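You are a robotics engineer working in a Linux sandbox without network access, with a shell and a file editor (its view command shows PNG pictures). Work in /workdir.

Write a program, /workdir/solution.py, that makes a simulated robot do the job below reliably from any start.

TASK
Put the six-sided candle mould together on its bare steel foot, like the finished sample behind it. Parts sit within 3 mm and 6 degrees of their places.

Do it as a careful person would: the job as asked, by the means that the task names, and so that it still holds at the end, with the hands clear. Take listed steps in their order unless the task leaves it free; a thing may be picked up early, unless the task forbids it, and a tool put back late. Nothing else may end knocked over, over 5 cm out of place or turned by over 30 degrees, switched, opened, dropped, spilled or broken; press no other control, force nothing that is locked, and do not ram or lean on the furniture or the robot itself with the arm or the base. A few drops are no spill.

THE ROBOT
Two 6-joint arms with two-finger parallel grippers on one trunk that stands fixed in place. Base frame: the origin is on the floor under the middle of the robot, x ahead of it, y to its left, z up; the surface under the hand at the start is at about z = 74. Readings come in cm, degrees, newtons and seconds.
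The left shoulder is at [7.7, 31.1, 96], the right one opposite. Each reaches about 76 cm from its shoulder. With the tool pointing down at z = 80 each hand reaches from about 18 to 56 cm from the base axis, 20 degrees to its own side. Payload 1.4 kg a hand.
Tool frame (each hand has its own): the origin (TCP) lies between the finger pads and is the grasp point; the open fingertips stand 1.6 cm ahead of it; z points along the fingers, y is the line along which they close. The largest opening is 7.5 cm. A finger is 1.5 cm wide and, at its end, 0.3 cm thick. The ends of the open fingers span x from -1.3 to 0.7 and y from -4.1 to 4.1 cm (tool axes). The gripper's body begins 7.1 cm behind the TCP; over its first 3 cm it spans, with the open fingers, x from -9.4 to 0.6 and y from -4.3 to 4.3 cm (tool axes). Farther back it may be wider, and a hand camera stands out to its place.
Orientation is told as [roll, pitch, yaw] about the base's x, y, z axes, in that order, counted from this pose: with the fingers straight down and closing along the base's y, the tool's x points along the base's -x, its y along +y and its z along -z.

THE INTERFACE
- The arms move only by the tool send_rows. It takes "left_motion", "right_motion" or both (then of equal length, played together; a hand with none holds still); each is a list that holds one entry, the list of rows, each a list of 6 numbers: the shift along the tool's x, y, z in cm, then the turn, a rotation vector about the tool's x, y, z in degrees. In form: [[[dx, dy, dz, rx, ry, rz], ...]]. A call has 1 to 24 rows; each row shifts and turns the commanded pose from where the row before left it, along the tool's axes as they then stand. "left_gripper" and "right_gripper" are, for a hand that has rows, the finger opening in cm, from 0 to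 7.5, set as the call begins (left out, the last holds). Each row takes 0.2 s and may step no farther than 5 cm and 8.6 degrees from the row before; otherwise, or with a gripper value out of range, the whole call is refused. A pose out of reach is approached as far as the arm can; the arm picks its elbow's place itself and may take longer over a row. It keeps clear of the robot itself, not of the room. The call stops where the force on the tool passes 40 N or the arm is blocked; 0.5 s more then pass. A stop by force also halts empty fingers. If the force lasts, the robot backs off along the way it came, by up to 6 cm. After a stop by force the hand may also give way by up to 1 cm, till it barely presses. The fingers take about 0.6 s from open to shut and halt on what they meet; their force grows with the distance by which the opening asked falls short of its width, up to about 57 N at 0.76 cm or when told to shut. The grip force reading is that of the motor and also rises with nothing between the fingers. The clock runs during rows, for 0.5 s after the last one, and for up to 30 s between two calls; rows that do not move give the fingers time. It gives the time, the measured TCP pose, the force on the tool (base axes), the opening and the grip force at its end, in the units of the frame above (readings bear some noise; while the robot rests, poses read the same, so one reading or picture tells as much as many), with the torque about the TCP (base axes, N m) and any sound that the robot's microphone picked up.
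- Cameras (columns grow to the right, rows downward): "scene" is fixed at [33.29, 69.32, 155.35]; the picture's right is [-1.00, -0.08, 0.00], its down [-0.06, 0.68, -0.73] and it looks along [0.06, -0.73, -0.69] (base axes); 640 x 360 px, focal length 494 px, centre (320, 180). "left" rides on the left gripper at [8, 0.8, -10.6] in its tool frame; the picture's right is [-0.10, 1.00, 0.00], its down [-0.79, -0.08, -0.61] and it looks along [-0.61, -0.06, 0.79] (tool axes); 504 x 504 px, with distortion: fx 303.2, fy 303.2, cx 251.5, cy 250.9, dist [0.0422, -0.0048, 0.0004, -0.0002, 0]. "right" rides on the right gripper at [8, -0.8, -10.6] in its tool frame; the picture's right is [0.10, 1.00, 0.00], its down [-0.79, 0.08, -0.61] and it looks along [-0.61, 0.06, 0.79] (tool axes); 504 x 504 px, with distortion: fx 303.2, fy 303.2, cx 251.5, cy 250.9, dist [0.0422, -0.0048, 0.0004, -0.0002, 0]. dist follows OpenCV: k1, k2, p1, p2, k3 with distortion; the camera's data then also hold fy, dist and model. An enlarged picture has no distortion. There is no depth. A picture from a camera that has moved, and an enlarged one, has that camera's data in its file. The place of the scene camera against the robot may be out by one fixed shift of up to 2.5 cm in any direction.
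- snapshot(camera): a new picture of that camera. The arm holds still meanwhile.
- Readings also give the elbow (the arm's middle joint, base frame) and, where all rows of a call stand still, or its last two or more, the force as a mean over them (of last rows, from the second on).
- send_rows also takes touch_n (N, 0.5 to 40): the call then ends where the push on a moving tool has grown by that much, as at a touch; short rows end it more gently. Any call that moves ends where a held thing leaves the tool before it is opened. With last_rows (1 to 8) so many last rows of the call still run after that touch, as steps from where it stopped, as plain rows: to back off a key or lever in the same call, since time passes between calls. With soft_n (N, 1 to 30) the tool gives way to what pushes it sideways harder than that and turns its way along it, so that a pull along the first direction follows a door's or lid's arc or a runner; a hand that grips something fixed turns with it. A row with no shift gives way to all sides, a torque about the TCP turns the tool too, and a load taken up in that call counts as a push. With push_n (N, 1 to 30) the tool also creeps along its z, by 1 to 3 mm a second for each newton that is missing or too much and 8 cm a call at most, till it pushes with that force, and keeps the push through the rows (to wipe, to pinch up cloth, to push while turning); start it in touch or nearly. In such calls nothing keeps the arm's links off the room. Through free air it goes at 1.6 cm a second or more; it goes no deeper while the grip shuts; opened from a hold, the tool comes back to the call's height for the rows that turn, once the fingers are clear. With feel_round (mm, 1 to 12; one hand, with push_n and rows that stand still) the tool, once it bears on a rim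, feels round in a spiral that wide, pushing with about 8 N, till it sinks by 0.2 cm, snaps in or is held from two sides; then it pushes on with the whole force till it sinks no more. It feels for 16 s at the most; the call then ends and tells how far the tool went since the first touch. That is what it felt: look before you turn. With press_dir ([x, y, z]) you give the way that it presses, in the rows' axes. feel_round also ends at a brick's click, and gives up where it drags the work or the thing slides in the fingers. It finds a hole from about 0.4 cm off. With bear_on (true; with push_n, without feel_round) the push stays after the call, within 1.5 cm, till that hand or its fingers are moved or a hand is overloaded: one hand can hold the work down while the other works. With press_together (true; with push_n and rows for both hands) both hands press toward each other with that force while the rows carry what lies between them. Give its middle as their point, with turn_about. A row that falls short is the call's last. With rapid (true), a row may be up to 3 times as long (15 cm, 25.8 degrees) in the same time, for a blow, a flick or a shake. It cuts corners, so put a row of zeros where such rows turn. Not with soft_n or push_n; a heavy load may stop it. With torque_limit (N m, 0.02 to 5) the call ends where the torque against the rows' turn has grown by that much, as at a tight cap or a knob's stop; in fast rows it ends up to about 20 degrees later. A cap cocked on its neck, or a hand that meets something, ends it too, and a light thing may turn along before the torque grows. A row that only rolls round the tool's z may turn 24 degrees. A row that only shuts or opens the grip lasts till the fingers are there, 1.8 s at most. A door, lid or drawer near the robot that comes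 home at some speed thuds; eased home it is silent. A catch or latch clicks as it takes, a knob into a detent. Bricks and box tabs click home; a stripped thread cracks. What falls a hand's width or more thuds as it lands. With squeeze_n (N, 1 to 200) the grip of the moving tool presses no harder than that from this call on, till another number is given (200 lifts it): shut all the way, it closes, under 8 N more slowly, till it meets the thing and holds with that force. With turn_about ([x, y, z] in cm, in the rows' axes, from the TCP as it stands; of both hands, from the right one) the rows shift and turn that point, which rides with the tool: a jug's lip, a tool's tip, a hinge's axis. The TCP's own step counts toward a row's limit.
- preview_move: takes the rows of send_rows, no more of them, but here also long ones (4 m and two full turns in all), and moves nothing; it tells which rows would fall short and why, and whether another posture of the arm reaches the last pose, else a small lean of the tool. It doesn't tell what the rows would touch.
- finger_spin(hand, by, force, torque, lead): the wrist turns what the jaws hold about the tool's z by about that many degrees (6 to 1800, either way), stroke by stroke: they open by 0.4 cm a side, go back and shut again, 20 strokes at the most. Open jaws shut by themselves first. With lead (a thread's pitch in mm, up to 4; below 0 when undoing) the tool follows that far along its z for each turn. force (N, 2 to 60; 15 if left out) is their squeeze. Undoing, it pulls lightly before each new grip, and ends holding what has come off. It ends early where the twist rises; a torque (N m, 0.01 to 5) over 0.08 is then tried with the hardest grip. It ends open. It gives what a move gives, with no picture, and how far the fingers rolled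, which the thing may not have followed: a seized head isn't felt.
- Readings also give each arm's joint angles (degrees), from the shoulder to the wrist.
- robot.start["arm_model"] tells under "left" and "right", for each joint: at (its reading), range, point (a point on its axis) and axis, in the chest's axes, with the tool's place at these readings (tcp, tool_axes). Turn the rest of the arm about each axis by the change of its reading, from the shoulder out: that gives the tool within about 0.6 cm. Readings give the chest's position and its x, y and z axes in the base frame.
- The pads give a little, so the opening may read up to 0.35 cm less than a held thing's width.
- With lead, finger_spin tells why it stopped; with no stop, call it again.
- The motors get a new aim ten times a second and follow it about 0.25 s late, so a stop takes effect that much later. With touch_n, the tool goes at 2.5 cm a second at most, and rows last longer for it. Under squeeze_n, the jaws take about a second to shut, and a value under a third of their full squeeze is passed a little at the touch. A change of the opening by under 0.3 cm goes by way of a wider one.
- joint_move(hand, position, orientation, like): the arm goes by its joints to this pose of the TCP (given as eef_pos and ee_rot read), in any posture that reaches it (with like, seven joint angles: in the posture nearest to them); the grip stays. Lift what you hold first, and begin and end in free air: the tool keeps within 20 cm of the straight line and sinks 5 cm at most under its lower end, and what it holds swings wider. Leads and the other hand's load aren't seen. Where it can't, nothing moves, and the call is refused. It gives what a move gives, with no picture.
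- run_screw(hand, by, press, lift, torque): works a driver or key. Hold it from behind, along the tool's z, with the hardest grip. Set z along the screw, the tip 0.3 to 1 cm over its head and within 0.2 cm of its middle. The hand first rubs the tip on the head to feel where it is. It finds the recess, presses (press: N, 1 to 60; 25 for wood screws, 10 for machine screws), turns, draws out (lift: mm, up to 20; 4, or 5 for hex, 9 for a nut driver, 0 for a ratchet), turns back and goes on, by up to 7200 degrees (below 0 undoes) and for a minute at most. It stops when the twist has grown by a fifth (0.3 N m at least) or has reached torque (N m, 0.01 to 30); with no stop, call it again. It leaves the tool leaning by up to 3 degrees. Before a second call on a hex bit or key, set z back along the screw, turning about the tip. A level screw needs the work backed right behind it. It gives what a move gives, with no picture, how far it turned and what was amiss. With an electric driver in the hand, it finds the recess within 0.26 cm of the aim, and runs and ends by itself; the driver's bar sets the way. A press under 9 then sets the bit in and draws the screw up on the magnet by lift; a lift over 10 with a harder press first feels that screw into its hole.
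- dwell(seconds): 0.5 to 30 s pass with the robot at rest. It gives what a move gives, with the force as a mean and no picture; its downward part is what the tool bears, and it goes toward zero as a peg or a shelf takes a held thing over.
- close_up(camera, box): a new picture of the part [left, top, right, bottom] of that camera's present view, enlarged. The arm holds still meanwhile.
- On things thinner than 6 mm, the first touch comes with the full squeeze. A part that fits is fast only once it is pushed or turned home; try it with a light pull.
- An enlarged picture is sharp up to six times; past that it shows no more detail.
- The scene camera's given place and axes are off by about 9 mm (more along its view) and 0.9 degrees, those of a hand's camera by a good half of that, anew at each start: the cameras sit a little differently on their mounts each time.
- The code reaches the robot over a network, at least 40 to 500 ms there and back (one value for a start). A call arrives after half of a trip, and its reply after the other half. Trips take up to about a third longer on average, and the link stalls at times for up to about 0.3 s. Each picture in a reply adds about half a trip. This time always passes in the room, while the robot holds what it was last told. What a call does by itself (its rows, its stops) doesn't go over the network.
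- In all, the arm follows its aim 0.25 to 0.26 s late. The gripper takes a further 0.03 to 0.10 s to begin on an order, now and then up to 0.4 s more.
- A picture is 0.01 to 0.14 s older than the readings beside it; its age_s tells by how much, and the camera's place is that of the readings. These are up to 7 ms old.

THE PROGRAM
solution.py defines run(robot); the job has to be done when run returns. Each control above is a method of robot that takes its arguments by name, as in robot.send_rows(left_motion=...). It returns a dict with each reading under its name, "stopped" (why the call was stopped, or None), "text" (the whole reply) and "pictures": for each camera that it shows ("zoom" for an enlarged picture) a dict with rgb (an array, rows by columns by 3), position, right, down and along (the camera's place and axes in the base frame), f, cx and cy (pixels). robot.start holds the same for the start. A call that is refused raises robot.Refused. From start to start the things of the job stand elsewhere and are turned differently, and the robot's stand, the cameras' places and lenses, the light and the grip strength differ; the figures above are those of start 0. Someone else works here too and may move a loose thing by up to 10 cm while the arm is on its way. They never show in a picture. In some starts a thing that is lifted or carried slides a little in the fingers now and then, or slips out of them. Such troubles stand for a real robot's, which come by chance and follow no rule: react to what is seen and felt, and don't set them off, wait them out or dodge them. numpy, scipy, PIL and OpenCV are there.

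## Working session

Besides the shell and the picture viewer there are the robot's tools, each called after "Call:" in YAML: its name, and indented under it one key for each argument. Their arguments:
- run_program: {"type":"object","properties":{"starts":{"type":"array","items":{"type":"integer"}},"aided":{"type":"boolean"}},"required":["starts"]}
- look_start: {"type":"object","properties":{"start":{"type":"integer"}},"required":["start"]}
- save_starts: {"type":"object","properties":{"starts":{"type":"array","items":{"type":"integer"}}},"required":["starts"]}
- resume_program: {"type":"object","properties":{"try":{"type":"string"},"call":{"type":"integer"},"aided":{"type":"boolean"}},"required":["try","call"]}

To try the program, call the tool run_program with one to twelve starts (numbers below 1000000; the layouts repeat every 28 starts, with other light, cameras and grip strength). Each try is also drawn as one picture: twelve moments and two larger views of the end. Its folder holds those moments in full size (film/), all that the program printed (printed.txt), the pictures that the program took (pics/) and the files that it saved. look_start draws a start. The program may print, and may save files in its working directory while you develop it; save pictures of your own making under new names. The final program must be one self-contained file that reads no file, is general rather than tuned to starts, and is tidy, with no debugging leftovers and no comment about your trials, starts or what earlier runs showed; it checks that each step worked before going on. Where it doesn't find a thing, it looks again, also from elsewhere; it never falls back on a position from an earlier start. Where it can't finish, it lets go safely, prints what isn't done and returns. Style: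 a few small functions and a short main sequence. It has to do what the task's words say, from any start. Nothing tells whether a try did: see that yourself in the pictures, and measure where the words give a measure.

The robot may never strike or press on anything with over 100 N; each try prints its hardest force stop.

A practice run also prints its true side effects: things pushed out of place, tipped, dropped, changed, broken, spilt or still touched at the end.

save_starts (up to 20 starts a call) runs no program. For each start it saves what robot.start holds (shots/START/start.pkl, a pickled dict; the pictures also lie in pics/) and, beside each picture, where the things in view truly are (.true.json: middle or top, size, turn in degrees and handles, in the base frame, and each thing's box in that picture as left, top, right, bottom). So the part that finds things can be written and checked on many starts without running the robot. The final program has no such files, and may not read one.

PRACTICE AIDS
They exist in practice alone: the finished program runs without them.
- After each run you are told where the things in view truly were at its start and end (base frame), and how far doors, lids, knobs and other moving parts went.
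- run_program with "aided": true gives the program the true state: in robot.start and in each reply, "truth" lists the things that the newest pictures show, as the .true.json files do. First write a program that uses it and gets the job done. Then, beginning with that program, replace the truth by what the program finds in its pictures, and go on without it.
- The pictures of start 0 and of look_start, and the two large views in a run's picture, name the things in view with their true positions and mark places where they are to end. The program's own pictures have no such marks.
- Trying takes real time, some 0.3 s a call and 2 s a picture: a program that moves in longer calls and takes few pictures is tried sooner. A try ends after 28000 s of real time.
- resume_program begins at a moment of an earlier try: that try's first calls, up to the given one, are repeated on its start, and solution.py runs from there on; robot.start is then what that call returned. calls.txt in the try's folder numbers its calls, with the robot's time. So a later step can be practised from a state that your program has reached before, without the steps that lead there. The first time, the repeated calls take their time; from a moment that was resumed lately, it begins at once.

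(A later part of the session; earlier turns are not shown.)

Call:
run_program:
  starts: [80,81,82,83,114,115,118,119,122,123,126,127]
  aided: false

```text
start 80: the program ran to its end; ended at 508 s after 250 calls; force stops 0; side effects: none; picture: runs/029_start80/film.png
truly, at the start (base frame, cm): brass wick pin middle [49.6, -16.4, 80.7], turned -73.0 degrees; clear mould half middle [38.1, 18.1, 78.2], turned 137.0 degrees; clear mould half middle [47.0, 12.5, 78.2], turned 92.0 degrees; red collar middle [27.1, 5.9, 74.7], turned -124.0 degrees; black centring cap middle [29.6, -12.1, 74.8], turned 157.0 degrees; mould foot middle [40.0, -1.0, 75.4], turned -90.0 degrees; pin block middle [49.8, -16.4, 75.3], turned -73.0 degrees; finished sample middle [57.5, 1.0, 81.9], turned -90.0 degrees; glass dome middle [42.0, -45.0, 83.1], turned -90.0 degrees
truly, at the end (base frame, cm): brass wick pin middle [40.0, -1.0, 80.6], turned -45.0 degrees; clear mould half middle [41.3, -1.0, 80.0], turned -90.0 degrees; clear mould half middle [38.7, -1.0, 80.0], turned 90.0 degrees; red collar middle [40.0, -1.0, 80.5], turned -90.0 degrees; black centring cap middle [40.0, -1.0, 84.2], turned 150.0 degrees; glass dome middle [42.0, -45.0, 83.1], turned -90.0 degrees; pin block middle [49.6, -16.5, 75.3], turned -73.0 degrees; long amber wall middle [29.1, 58.0, 77.0], turned -90.0 degrees; short amber wall middle [24.9, 58.0, 77.0], turned -90.0 degrees; long amber wall middle [33.3, 58.0, 77.0], turned -90.0 degrees; short amber wall middle [20.7, 58.0, 77.0], turned -90.0 degrees; mould foot middle [40.0, -1.0, 75.4], turned -90.0 degrees; wall rest middle [27.0, 58.0, 74.9], turned -90.0 degrees
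the second half is no longer where it was
The mould is together.

start 81: the program ran to its end; ended at 492 s after 260 calls; force stops 0; side effects: none; picture: runs/029_start81/film.png
truly, at the start (base frame, cm): brass wick pin middle [56.7, -11.0, 80.7], turned -129.0 degrees; clear mould half middle [56.7, 20.8, 78.2], turned 14.0 degrees; clear mould half middle [43.2, 16.4, 78.2], turned 79.0 degrees; red collar middle [36.2, -3.3, 74.7], turned 96.0 degrees; black centring cap middle [33.8, 6.4, 74.8], turned -93.0 degrees; mould foot middle [50.0, 4.0, 75.4], turned -90.0 degrees; pin block middle [56.8, -11.1, 75.3], turned -129.0 degrees; glass dome middle [52.0, -40.0, 83.1], turned -90.0 degrees
truly, at the end (base frame, cm): brass wick pin middle [50.0, 4.0, 80.6], turned -121.0 degrees; clear mould half middle [51.3, 4.0, 80.0], turned -90.0 degrees; clear mould half middle [48.7, 4.0, 80.0], turned 90.0 degrees; red collar middle [50.0, 4.0, 80.5], turned 90.0 degrees; black centring cap middle [50.0, 4.1, 84.2], turned -90.0 degrees; glass dome middle [52.0, -40.0, 83.1], turned -90.0 degrees; pin block middle [56.6, -11.2, 75.3], turned -130.0 degrees; mould foot middle [50.0, 4.0, 75.4], turned -90.0 degrees; short amber wall middle [30.7, 63.0, 77.0], turned -90.0 degrees
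The mould is together.

start 82: the program ran to its end; ended at 585 s after 283 calls; force stops 0; side effects: none; picture: runs/029_start82/film.png
truly, at the start (base frame, cm): brass wick pin middle [57.6, -21.1, 80.7], turned -114.0 degrees; clear mould half middle [40.4, 7.8, 78.2], turned 50.0 degrees; clear mould half middle [40.6, -10.9, 78.2], turned 136.0 degrees; red collar middle [48.0, -18.8, 74.7], turned -173.0 degrees; black centring cap middle [51.6, 8.1, 74.8], turned 47.0 degrees; pin block middle [57.7, -21.2, 75.3], turned -114.0 degrees; mould foot middle [55.0, -6.0, 75.4], turned -90.0 degrees; glass dome middle [57.0, -50.0, 83.1], turned -90.0 degrees; green stem holder middle [44.0, -56.0, 75.6], turned -90.0 degrees
truly, at the end (base frame, cm): brass wick pin middle [55.0, -6.0, 80.6], turned -101.0 degrees; clear mould half middle [56.3, -6.0, 80.0], turned -90.0 degrees; clear mould half middle [53.7, -6.0, 80.0], turned 90.0 degrees; red collar middle [55.1, -6.0, 80.5], turned -150.0 degrees; black centring cap middle [55.0, -6.0, 84.2], turned 30.0 degrees; short amber wall middle [35.7, 53.0, 77.0], turned -90.0 degrees; short amber wall middle [39.9, 53.0, 77.0], turned -90.0 degrees; long amber wall middle [44.1, 53.0, 77.0], turned -90.0 degrees; pin block middle [57.5, -21.3, 75.3], turned -115.0 degrees; wall rest middle [42.0, 53.0, 74.9], turned -90.0 degrees; glass dome middle [57.0, -50.0, 83.1], turned -90.0 degrees; long amber wall middle [48.3, 53.0, 77.0], turned -90.0 degrees; green stem holder middle [44.0, -56.0, 75.6], turned -90.0 degrees; mould foot middle [55.0, -6.0, 75.4], turned -90.0 degrees
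The mould is together.

start 83: the program ran to its end; ended at 486 s after 250 calls; force stops 0; side effects: none; picture: runs/029_start83/film.png
truly, at the start (base frame, cm): brass wick pin middle [56.9, -8.4, 80.7], turned -84.0 degrees; clear mould half middle [42.3, 21.5, 78.2], turned -171.0 degrees; clear mould half middle [41.5, -5.7, 78.2], turned -167.0 degrees; red collar middle [38.4, -16.2, 74.7], turned 132.0 degrees; black centring cap middle [54.8, -18.6, 74.8], turned 77.0 degrees; glass dome middle [47.0, -40.0, 83.1], turned -90.0 degrees; mould foot middle [45.0, 4.0, 75.4], turned -90.0 degrees; green stem holder middle [34.0, -46.0, 75.6], turned -90.0 degrees; pin block middle [57.1, -8.5, 75.3], turned -84.0 degrees; finished sample middle [62.5, 6.0, 81.9], turned -90.0 degrees
truly, at the end (base frame, cm): brass wick pin middle [45.0, 4.0, 80.6], turned -55.0 degrees; clear mould half middle [43.7, 4.0, 80.0], turned 90.0 degrees; clear mould half middle [46.3, 4.0, 80.0], turned -90.0 degrees; red collar middle [45.1, 4.0, 80.5], turned 150.0 degrees; black centring cap middle [45.1, 4.0, 84.2], turned 150.0 degrees; glass dome middle [47.0, -40.0, 83.1], turned -90.0 degrees; green stem holder middle [34.0, -46.0, 75.6], turned -90.0 degrees; mould foot middle [45.0, 4.0, 75.4], turned -90.0 degrees; short amber wall middle [25.7, 63.0, 77.0], turned -90.0 degrees
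The mould is together.

start 114: the program ran to its end; ended at 572 s after 252 calls; force stops 0; side effects: none; picture: runs/029_start114/film.png
truly, at the start (base frame, cm): brass wick pin middle [49.2, -19.0, 80.7], turned -83.0 degrees; clear mould half middle [47.1, 12.1, 78.2], turned -152.0 degrees; clear mould half middle [39.0, -18.7, 78.2], turned -95.0 degrees; red collar middle [52.5, -27.8, 74.7], turned -33.0 degrees; black centring cap middle [37.4, -4.5, 74.8], turned 41.0 degrees; pin block middle [49.4, -19.1, 75.3], turned -83.0 degrees; mould foot middle [50.0, -6.0, 75.4], turned -90.0 degrees; glass dome middle [52.0, -50.0, 83.1], turned -90.0 degrees; green stem holder middle [39.0, -56.0, 75.6], turned -90.0 degrees
truly, at the end (base frame, cm): brass wick pin middle [50.0, -6.0, 80.6], turned -73.0 degrees; clear mould half middle [48.7, -6.0, 80.0], turned 90.0 degrees; clear mould half middle [51.3, -6.0, 80.0], turned -90.0 degrees; red collar middle [50.0, -6.0, 80.5], turned -30.0 degrees; black centring cap middle [50.0, -6.0, 84.2], turned 30.0 degrees; short amber wall middle [30.7, 53.0, 77.0], turned -90.0 degrees; short amber wall middle [34.9, 53.0, 77.0], turned -90.0 degrees; pin block middle [49.5, -19.3, 75.3], turned -84.0 degrees; glass dome middle [52.0, -50.0, 83.1], turned -90.0 degrees; long amber wall middle [39.1, 53.0, 77.0], turned -90.0 degrees; wall rest middle [37.0, 53.0, 74.9], turned -90.0 degrees; long amber wall middle [43.3, 53.0, 77.0], turned -90.0 degrees; green stem holder middle [39.0, -56.0, 75.6], turned -90.0 degrees; mould foot middle [50.0, -6.0, 75.4], turned -90.0 degrees
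The mould is together.

start 115: the program ran to its end; ended at 584 s after 295 calls; force stops 0; side effects: none; picture: runs/029_start115/film.png
truly, at the start (base frame, cm): brass wick pin middle [43.6, -7.9, 80.7], turned -87.0 degrees; clear mould half middle [35.7, 20.6, 78.2], turned 154.0 degrees; clear mould half middle [46.0, 16.6, 78.2], turned 141.0 degrees; red collar middle [59.1, -13.2, 74.7], turned -22.0 degrees; black centring cap middle [32.3, 5.8, 74.8], turned -114.0 degrees; pin block middle [43.7, -7.9, 75.3], turned -87.0 degrees; mould foot middle [45.0, 4.0, 75.4], turned -90.0 degrees; glass dome middle [47.0, -40.0, 83.1], turned -90.0 degrees; finished sample middle [62.5, 6.0, 81.9], turned -90.0 degrees
truly, at the end (base frame, cm): brass wick pin middle [45.0, 4.0, 80.6], turned -80.0 degrees; clear mould half middle [46.3, 4.0, 80.0], turned -90.0 degrees; clear mould half middle [43.7, 4.0, 80.0], turned 90.0 degrees; red collar middle [45.0, 4.0, 80.5], turned -30.0 degrees; black centring cap middle [45.0, 3.9, 84.2], turned -90.0 degrees; glass dome middle [47.0, -40.0, 83.1], turned -90.0 degrees; pin block middle [43.7, -7.9, 75.3], turned -86.0 degrees; mould foot middle [45.0, 4.0, 75.4], turned -90.0 degrees; short amber wall middle [25.7, 63.0, 77.0], turned -90.0 degrees; short amber wall middle [29.9, 63.0, 77.0], turned -90.0 degrees; long amber wall middle [34.1, 63.0, 77.0], turned -90.0 degrees
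The mould is together.

start 118: the program ran to its end; ended at 498 s after 242 calls; force stops 0; side effects: none; picture: runs/029_start118/film.png
truly, at the start (base frame, cm): brass wick pin middle [59.7, -20.7, 80.7], turned -100.0 degrees; clear mould half middle [43.4, 1.3, 78.2], turned 48.0 degrees; clear mould half middle [42.0, -8.8, 78.2], turned 31.0 degrees; red collar middle [54.1, -32.0, 74.7], turned -164.0 degrees; black centring cap middle [44.3, -26.6, 74.8], turned 55.0 degrees; pin block middle [59.8, -20.8, 75.3], turned -100.0 degrees; glass dome middle [57.0, -50.0, 83.1], turned -90.0 degrees; mould foot middle [55.0, -6.0, 75.4], turned -90.0 degrees; green stem holder middle [44.0, -56.0, 75.6], turned -90.0 degrees
truly, at the end (base frame, cm): brass wick pin middle [55.0, -6.0, 80.6], turned -79.0 degrees; clear mould half middle [53.7, -6.0, 80.0], turned 90.0 degrees; clear mould half middle [56.3, -6.0, 80.0], turned -90.0 degrees; red collar middle [55.1, -5.9, 80.5], turned -151.0 degrees; black centring cap middle [55.1, -6.0, 84.2], turned 30.0 degrees; short amber wall middle [35.7, 53.0, 77.0], turned -90.0 degrees; short amber wall middle [39.9, 53.0, 77.0], turned -90.0 degrees; long amber wall middle [44.1, 53.0, 77.0], turned -90.0 degrees; wall rest middle [42.0, 53.0, 74.9], turned -90.0 degrees; glass dome middle [57.0, -50.0, 83.1], turned -90.0 degrees; long amber wall middle [48.3, 53.0, 77.0], turned -90.0 degrees; green stem holder middle [44.0, -56.0, 75.6], turned -90.0 degrees; pin block middle [59.6, -20.8, 75.3], turned -101.0 degrees
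The mould is together.

start 119: the program ran to its end; ended at 495 s after 254 calls; force stops 0; side effects: none; picture: runs/029_start119/film.png
truly, at the start (base frame, cm): brass wick pin middle [54.9, -14.5, 80.7], turned -78.0 degrees; clear mould half middle [30.8, -6.3, 78.2], turned -71.0 degrees; clear mould half middle [41.4, 10.0, 78.2], turned 29.0 degrees; red collar middle [43.6, -20.1, 74.7], turned 115.0 degrees; black centring cap middle [42.3, -32.7, 74.8], turned -49.0 degrees; mould foot middle [45.0, -6.0, 75.4], turned -90.0 degrees; glass dome middle [47.0, -50.0, 83.1], turned -90.0 degrees; pin block middle [55.1, -14.6, 75.3], turned -78.0 degrees; green stem holder middle [34.0, -56.0, 75.6], turned -90.0 degrees; finished sample middle [62.5, -4.0, 81.9], turned -90.0 degrees
truly, at the end (base frame, cm): brass wick pin middle [45.0, -6.0, 80.6], turned -62.0 degrees; clear mould half middle [46.3, -6.0, 80.0], turned -90.0 degrees; clear mould half middle [43.7, -6.0, 80.0], turned 90.0 degrees; red collar middle [45.0, -6.0, 80.5], turned 149.0 degrees; black centring cap middle [45.1, -6.0, 84.2], turned 30.0 degrees; glass dome middle [47.0, -50.0, 83.1], turned -90.0 degrees; short amber wall middle [25.7, 53.0, 77.0], turned -90.0 degrees; short amber wall middle [29.9, 53.0, 77.0], turned -90.0 degrees; long amber wall middle [34.1, 53.0, 77.0], turned -90.0 degrees; long amber wall middle [38.3, 53.0, 77.0], turned -90.0 degrees; wall rest middle [32.0, 53.0, 74.9], turned -90.0 degrees; mould foot middle [45.0, -6.0, 75.4], turned -90.0 degrees; green stem holder middle [34.0, -56.0, 75.6], turned -90.0 degrees; pin block middle [55.0, -14.7, 75.3], turned -78.0 degrees
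The mould is together.

start 122: the program ran to its end; ended at 622 s after 285 calls; force stops 0; side effects: none; picture: runs/029_start122/film.png
truly, at the start (base frame, cm): brass wick pin middle [55.1, -8.7, 80.7], turned -62.0 degrees; clear mould half middle [43.5, 20.1, 78.2], turned -1.0 degrees; clear mould half middle [55.8, 15.5, 78.2], turned 26.0 degrees; red collar middle [44.7, -6.7, 74.7], turned 84.0 degrees; black centring cap middle [46.4, -20.6, 74.8], turned -59.0 degrees; short amber wall middle [35.7, 63.0, 77.0], turned -90.0 degrees; short amber wall middle [39.9, 63.0, 77.0], turned -90.0 degrees; long amber wall middle [44.1, 63.0, 77.0], turned -90.0 degrees; wall rest middle [42.0, 63.0, 74.9], turned -90.0 degrees; pin block middle [55.3, -8.7, 75.3], turned -62.0 degrees; long amber wall middle [48.3, 63.0, 77.0], turned -90.0 degrees; mould foot middle [55.0, 4.0, 75.4], turned -90.0 degrees; glass dome middle [57.0, -40.0, 83.1], turned -90.0 degrees; green stem holder middle [44.0, -46.0, 75.6], turned -90.0 degrees
truly, at the end (base frame, cm): brass wick pin middle [55.0, 4.0, 80.6], turned -49.0 degrees; clear mould half middle [56.3, 4.0, 80.0], turned -90.0 degrees; clear mould half middle [53.7, 4.0, 80.0], turned 90.0 degrees; red collar middle [55.0, 4.0, 80.5], turned 90.0 degrees; black centring cap middle [55.0, 4.0, 84.2], turned 30.0 degrees; glass dome middle [57.0, -40.0, 83.1], turned -90.0 degrees; green stem holder middle [44.0, -46.0, 75.6], turned -90.0 degrees; pin block middle [55.1, -8.7, 75.3], turned -63.0 degrees
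The mould is together.

start 123: the program ran to its end; ended at 548 s after 255 calls; force stops 0; side effects: none; picture: runs/029_start123/film.png
truly, at the start (base frame, cm): brass wick pin middle [46.9, -14.4, 80.7], turned -82.0 degrees; clear mould half middle [29.7, -20.7, 78.2], turned 64.0 degrees; clear mould half middle [39.4, 15.6, 78.2], turned -13.0 degrees; red collar middle [38.4, -20.0, 74.7], turned 46.0 degrees; black centring cap middle [29.4, -6.3, 74.8], turned -128.0 degrees; mould foot middle [45.0, -1.0, 75.4], turned -90.0 degrees; pin block middle [47.1, -14.5, 75.3], turned -82.0 degrees; glass dome middle [47.0, -45.0, 83.1], turned -90.0 degrees; finished sample middle [62.5, 1.0, 81.9], turned -90.0 degrees
truly, at the end (base frame, cm): brass wick pin middle [45.0, -1.0, 80.6], turned -70.0 degrees; clear mould half middle [43.7, -1.0, 80.0], turned 90.0 degrees; clear mould half middle [46.3, -1.0, 80.0], turned -90.0 degrees; red collar middle [45.0, -1.0, 80.5], turned 30.0 degrees; black centring cap middle [45.0, -1.0, 84.2], turned -90.0 degrees; glass dome middle [47.0, -45.0, 83.1], turned -90.0 degrees; pin block middle [47.1, -14.6, 75.3], turned -82.0 degrees; green stem holder middle [34.0, -51.0, 75.6], turned -90.0 degrees; short amber wall middle [25.7, 58.0, 77.0], turned -90.0 degrees; short amber wall middle [29.9, 58.0, 77.0], turned -90.0 degrees; long amber wall middle [34.1, 58.0, 77.0], turned -90.0 degrees; long amber wall middle [38.3, 58.0, 77.0], turned -90.0 degrees; wall rest middle [32.0, 58.0, 74.9], turned -90.0 degrees; mould foot middle [45.0, -1.0, 75.4], turned -90.0 degrees
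the collar is no longer where it was
The mould is together.

start 126: the program ran to its end; ended at 542 s after 272 calls; force stops 0; side effects: none; picture: runs/029_start126/film.png
truly, at the start (base frame, cm): brass wick pin middle [59.0, -1.9, 80.7], turned -74.0 degrees; clear mould half middle [40.3, 22.3, 78.2], turned 108.0 degrees; clear mould half middle [55.0, 27.7, 78.2], turned -178.0 degrees; red collar middle [40.0, -7.1, 74.7], turned 141.0 degrees; black centring cap middle [47.2, -18.2, 74.8], turned -23.0 degrees; mould foot middle [50.0, 9.0, 75.4], turned -90.0 degrees; glass dome middle [52.0, -35.0, 83.1], turned -90.0 degrees; pin block middle [59.2, -1.9, 75.3], turned -74.0 degrees; green stem holder middle [39.0, -41.0, 75.6], turned -90.0 degrees
truly, at the end (base frame, cm): brass wick pin middle [50.0, 9.0, 80.6], turned -67.0 degrees; clear mould half middle [48.7, 9.0, 80.0], turned 90.0 degrees; clear mould half middle [51.3, 9.0, 80.0], turned -90.0 degrees; red collar middle [50.0, 9.0, 80.5], turned 150.0 degrees; black centring cap middle [50.0, 9.0, 84.2], turned 30.0 degrees; glass dome middle [52.0, -35.0, 83.1], turned -90.0 degrees; green stem holder middle [39.0, -41.0, 75.6], turned -90.0 degrees; mould foot middle [50.0, 9.0, 75.4], turned -90.0 degrees
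The mould is together.

start 127: the program ran to its end; ended at 475 s after 243 calls; force stops 0; side effects: none; picture: runs/029_start127/film.png
truly, at the start (base frame, cm): brass wick pin middle [52.9, -15.9, 80.7], turned -61.0 degrees; clear mould half middle [27.8, -7.4, 78.2], turned 22.0 degrees; clear mould half middle [29.8, 5.7, 78.2], turned -32.0 degrees; red collar middle [42.8, -24.1, 74.7], turned -28.0 degrees; black centring cap middle [30.0, -22.7, 74.8], turned 58.0 degrees; glass dome middle [42.0, -50.0, 83.1], turned -90.0 degrees; mould foot middle [40.0, -6.0, 75.4], turned -90.0 degrees; green stem holder middle [29.0, -56.0, 75.6], turned -90.0 degrees; pin block middle [53.1, -15.9, 75.3], turned -61.0 degrees; finished sample middle [57.5, -4.0, 81.9], turned -90.0 degrees
truly, at the end (base frame, cm): brass wick pin middle [40.0, -6.0, 80.6], turned -49.0 degrees; clear mould half middle [38.7, -6.0, 80.0], turned 90.0 degrees; clear mould half middle [41.3, -6.0, 80.0], turned -90.0 degrees; red collar middle [40.0, -6.0, 80.5], turned -30.0 degrees; black centring cap middle [40.0, -6.0, 84.2], turned 30.0 degrees; glass dome middle [42.0, -50.0, 83.1], turned -90.0 degrees; long amber wall middle [29.1, 53.0, 77.0], turned -90.0 degrees; short amber wall middle [24.9, 53.0, 77.0], turned -90.0 degrees; long amber wall middle [33.3, 53.0, 77.0], turned -90.0 degrees; short amber wall middle [20.7, 53.0, 77.0], turned -90.0 degrees; wall rest middle [27.0, 53.0, 74.9], turned -90.0 degrees; mould foot middle [40.0, -6.0, 75.4], turned -90.0 degrees; green stem holder middle [29.0, -56.0, 75.6], turned -90.0 degrees; pin block middle [53.0, -15.9, 75.3], turned -61.0 degrees
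The mould is together.
```

```bash
cd /workdir; md5sum solution.py; ls runs | grep 029; ls runs/029_start80; for d in runs/029_*; do echo "$d: $(cat $d/printed.txt | tr '\n' '|')"; done; grep -n "open(\|debug\|truth\|trace\|pickle\|imwrite\|imread" solution.py
```

```text
c1e63a41ee6a7626f493365c0a72251c  solution.py
029_start114
029_start115
029_start118
029_start119
029_start122
029_start123
029_start126
029_start127
029_start80
029_start81
029_start82
029_start83
calls.txt
film
film.png
pics
printed.txt
solution.py
runs/029_start114: The mould is together.|
runs/029_start115: The mould is together.|
runs/029_start118: The mould is together.|
runs/029_start119: The mould is together.|
runs/029_start122: The mould is together.|
runs/029_start123: the collar is no longer where it was|The mould is together.|
runs/029_start126: The mould is together.|
runs/029_start127: The mould is together.|
runs/029_start80: the second half is no longer where it was|The mould is together.|
runs/029_start81: The mould is together.|
runs/029_start82: The mould is together.|
runs/029_start83: The mould is together.|
```

View /workdir/runs/029_start80/film.png

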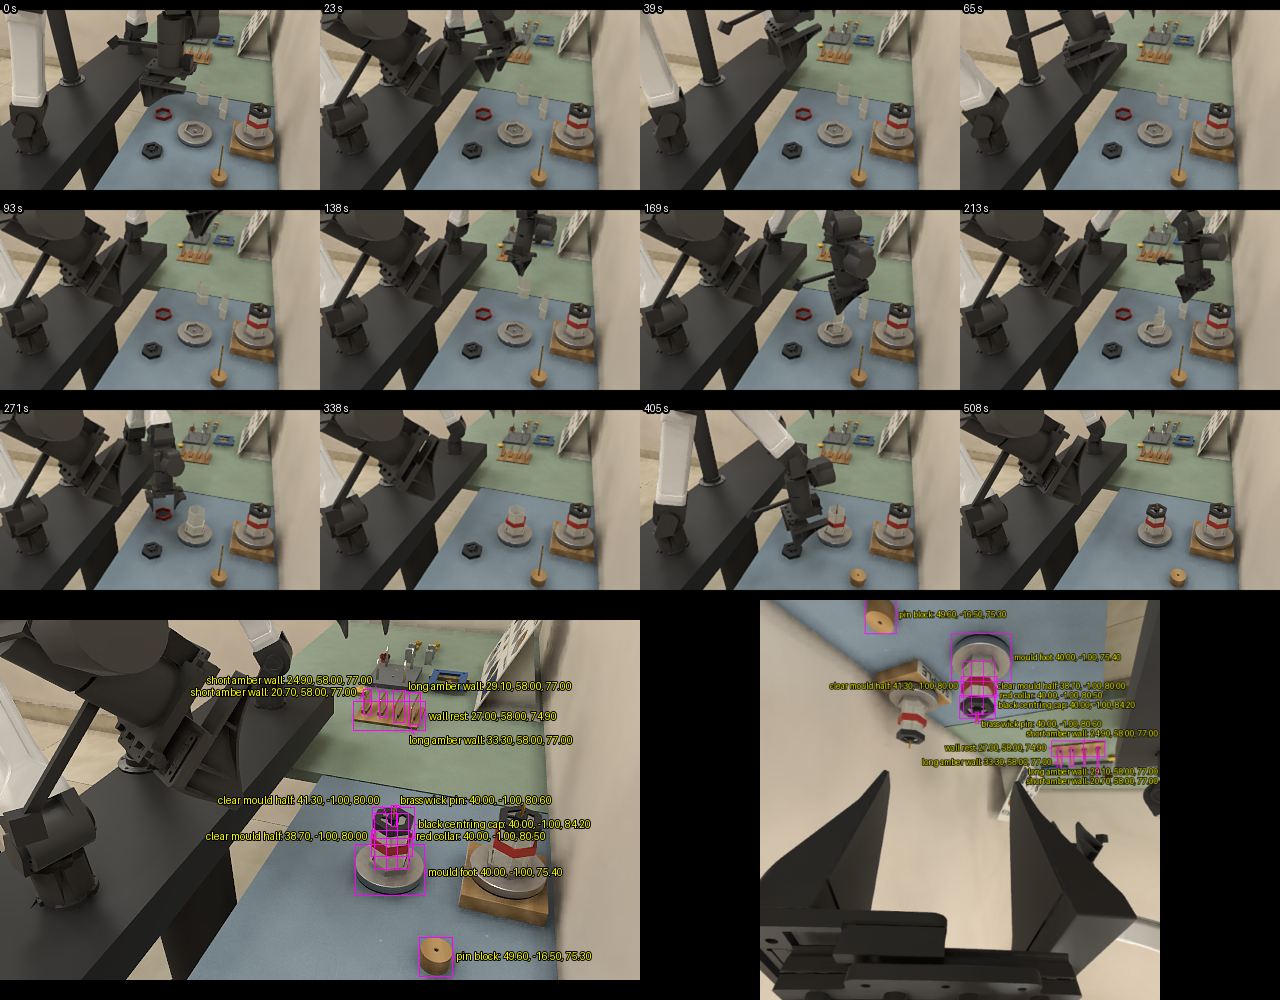

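View /workdir/runs/029_start123/film.png

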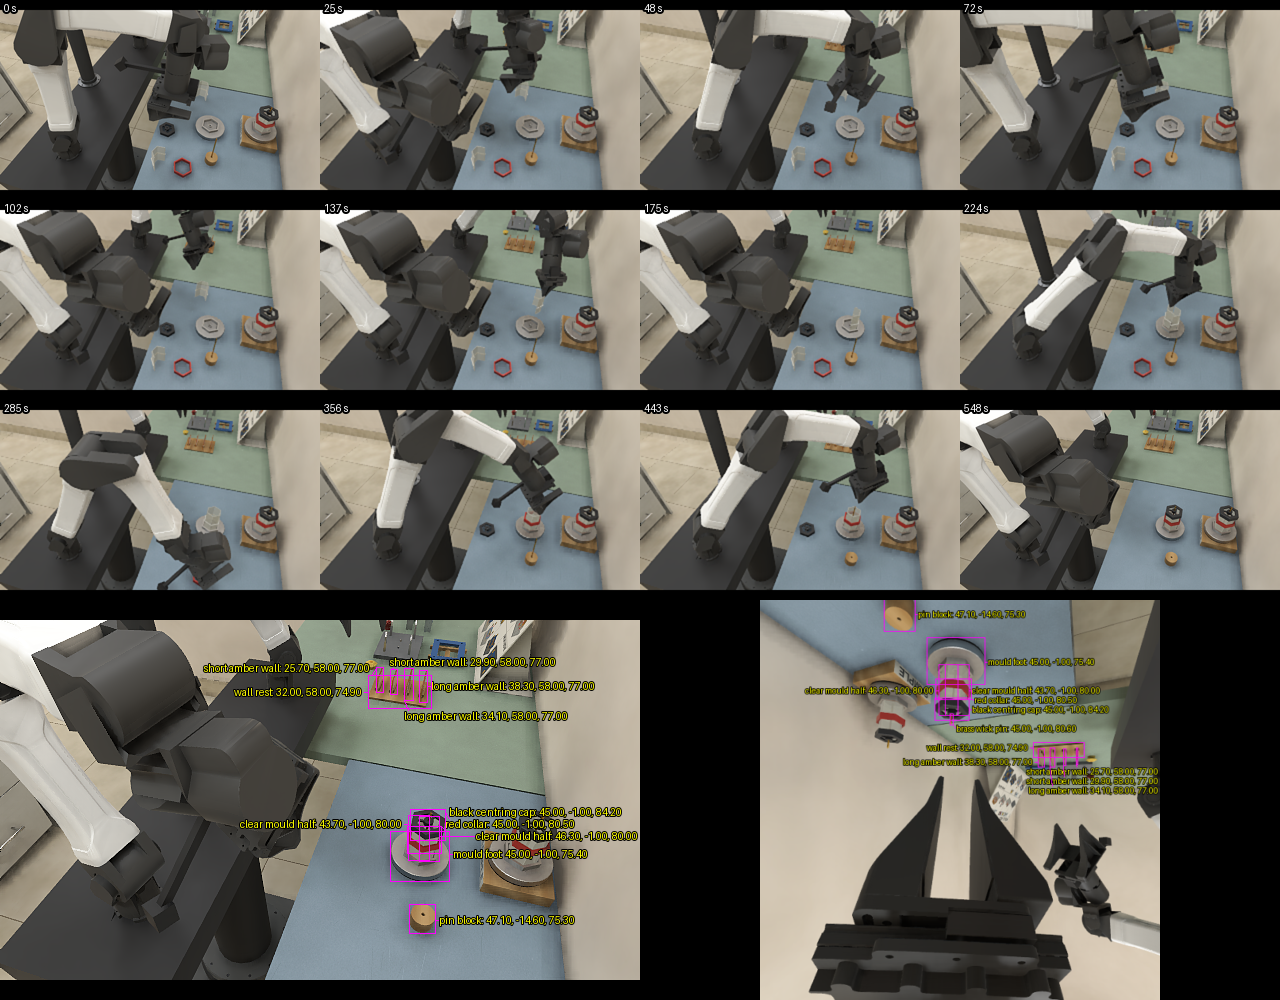

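```bash
cd /workdir; cmp solution.py runs/029_start80/solution.py && echo same; ls runs/029_start80/film runs/029_start123/film; python - <<'E'
import glob, cv2, numpy as np
rows=[]
for run,idx,box in (('029_start80',(0,4,5),(330,130,560,290)),('029_start123',(0,7,8),(260,200,490,360))):
    fs=sorted(glob.glob(f'runs/{run}/film/*.png')+glob.glob(f'runs/{run}/film/*.jpg'))
    row=[]
    for i in idx:
        im=cv2.imread(fs[i]); im=cv2.resize(im,(640,360))
        c=cv2.resize(im[box[1]:box[3],box[0]:box[2]],None,fx=2,fy=2,interpolation=cv2.INTER_CUBIC)
        cv2.putText(c,run[4:]+' '+fs[i].split('/')[-1],(5,18),0,0.55,(0,255,255),1)
        row.append(c)
    rows.append(np.hstack(row))
cv2.imwrite('dev/moved_check.png',np.vstack(rows))
E
```

```text
same
runs/029_start123/film:
00_0s.png
01_25s.png
02_48s.png
03_72s.png
04_102s.png
05_137s.png
06_175s.png
07_224s.png
08_285s.png
09_356s.png
10_443s.png
11_548s.png

runs/029_start80/film:
00_0s.png
01_23s.png
02_39s.png
03_65s.png
04_93s.png
05_138s.png
06_169s.png
07_213s.png
08_271s.png
09_338s.png
10_405s.png
11_508s.png
```

View /workdir/dev/moved_check.png

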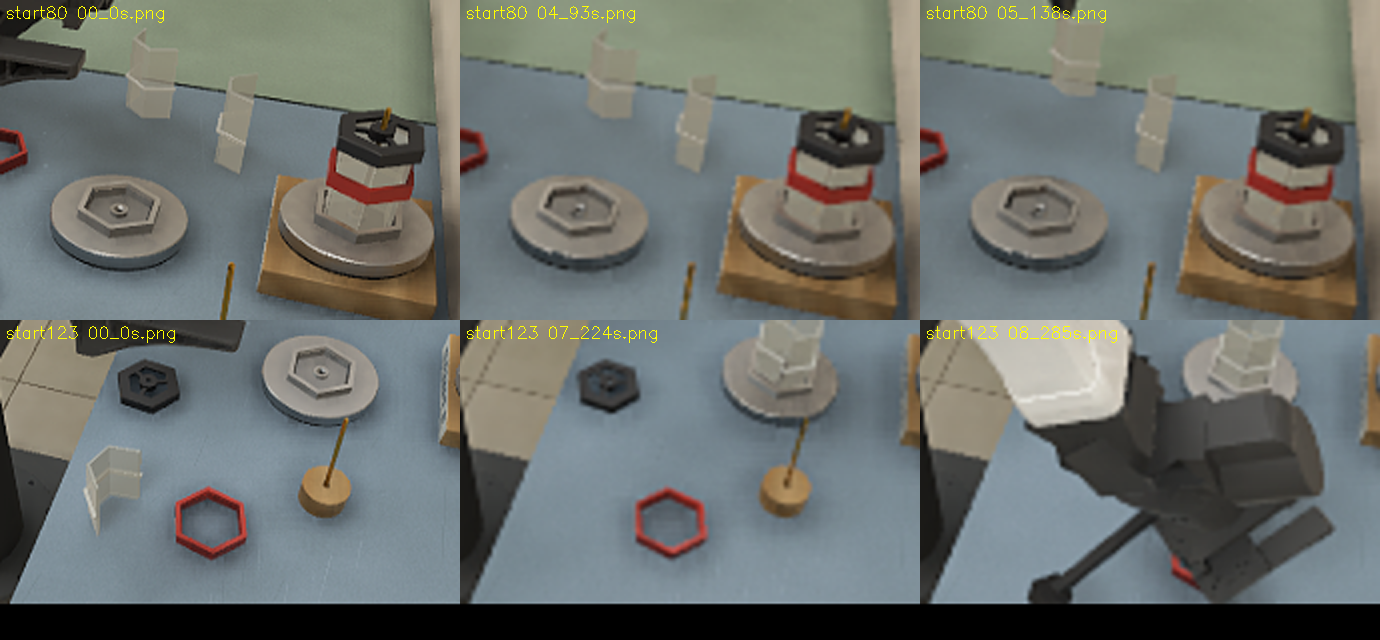

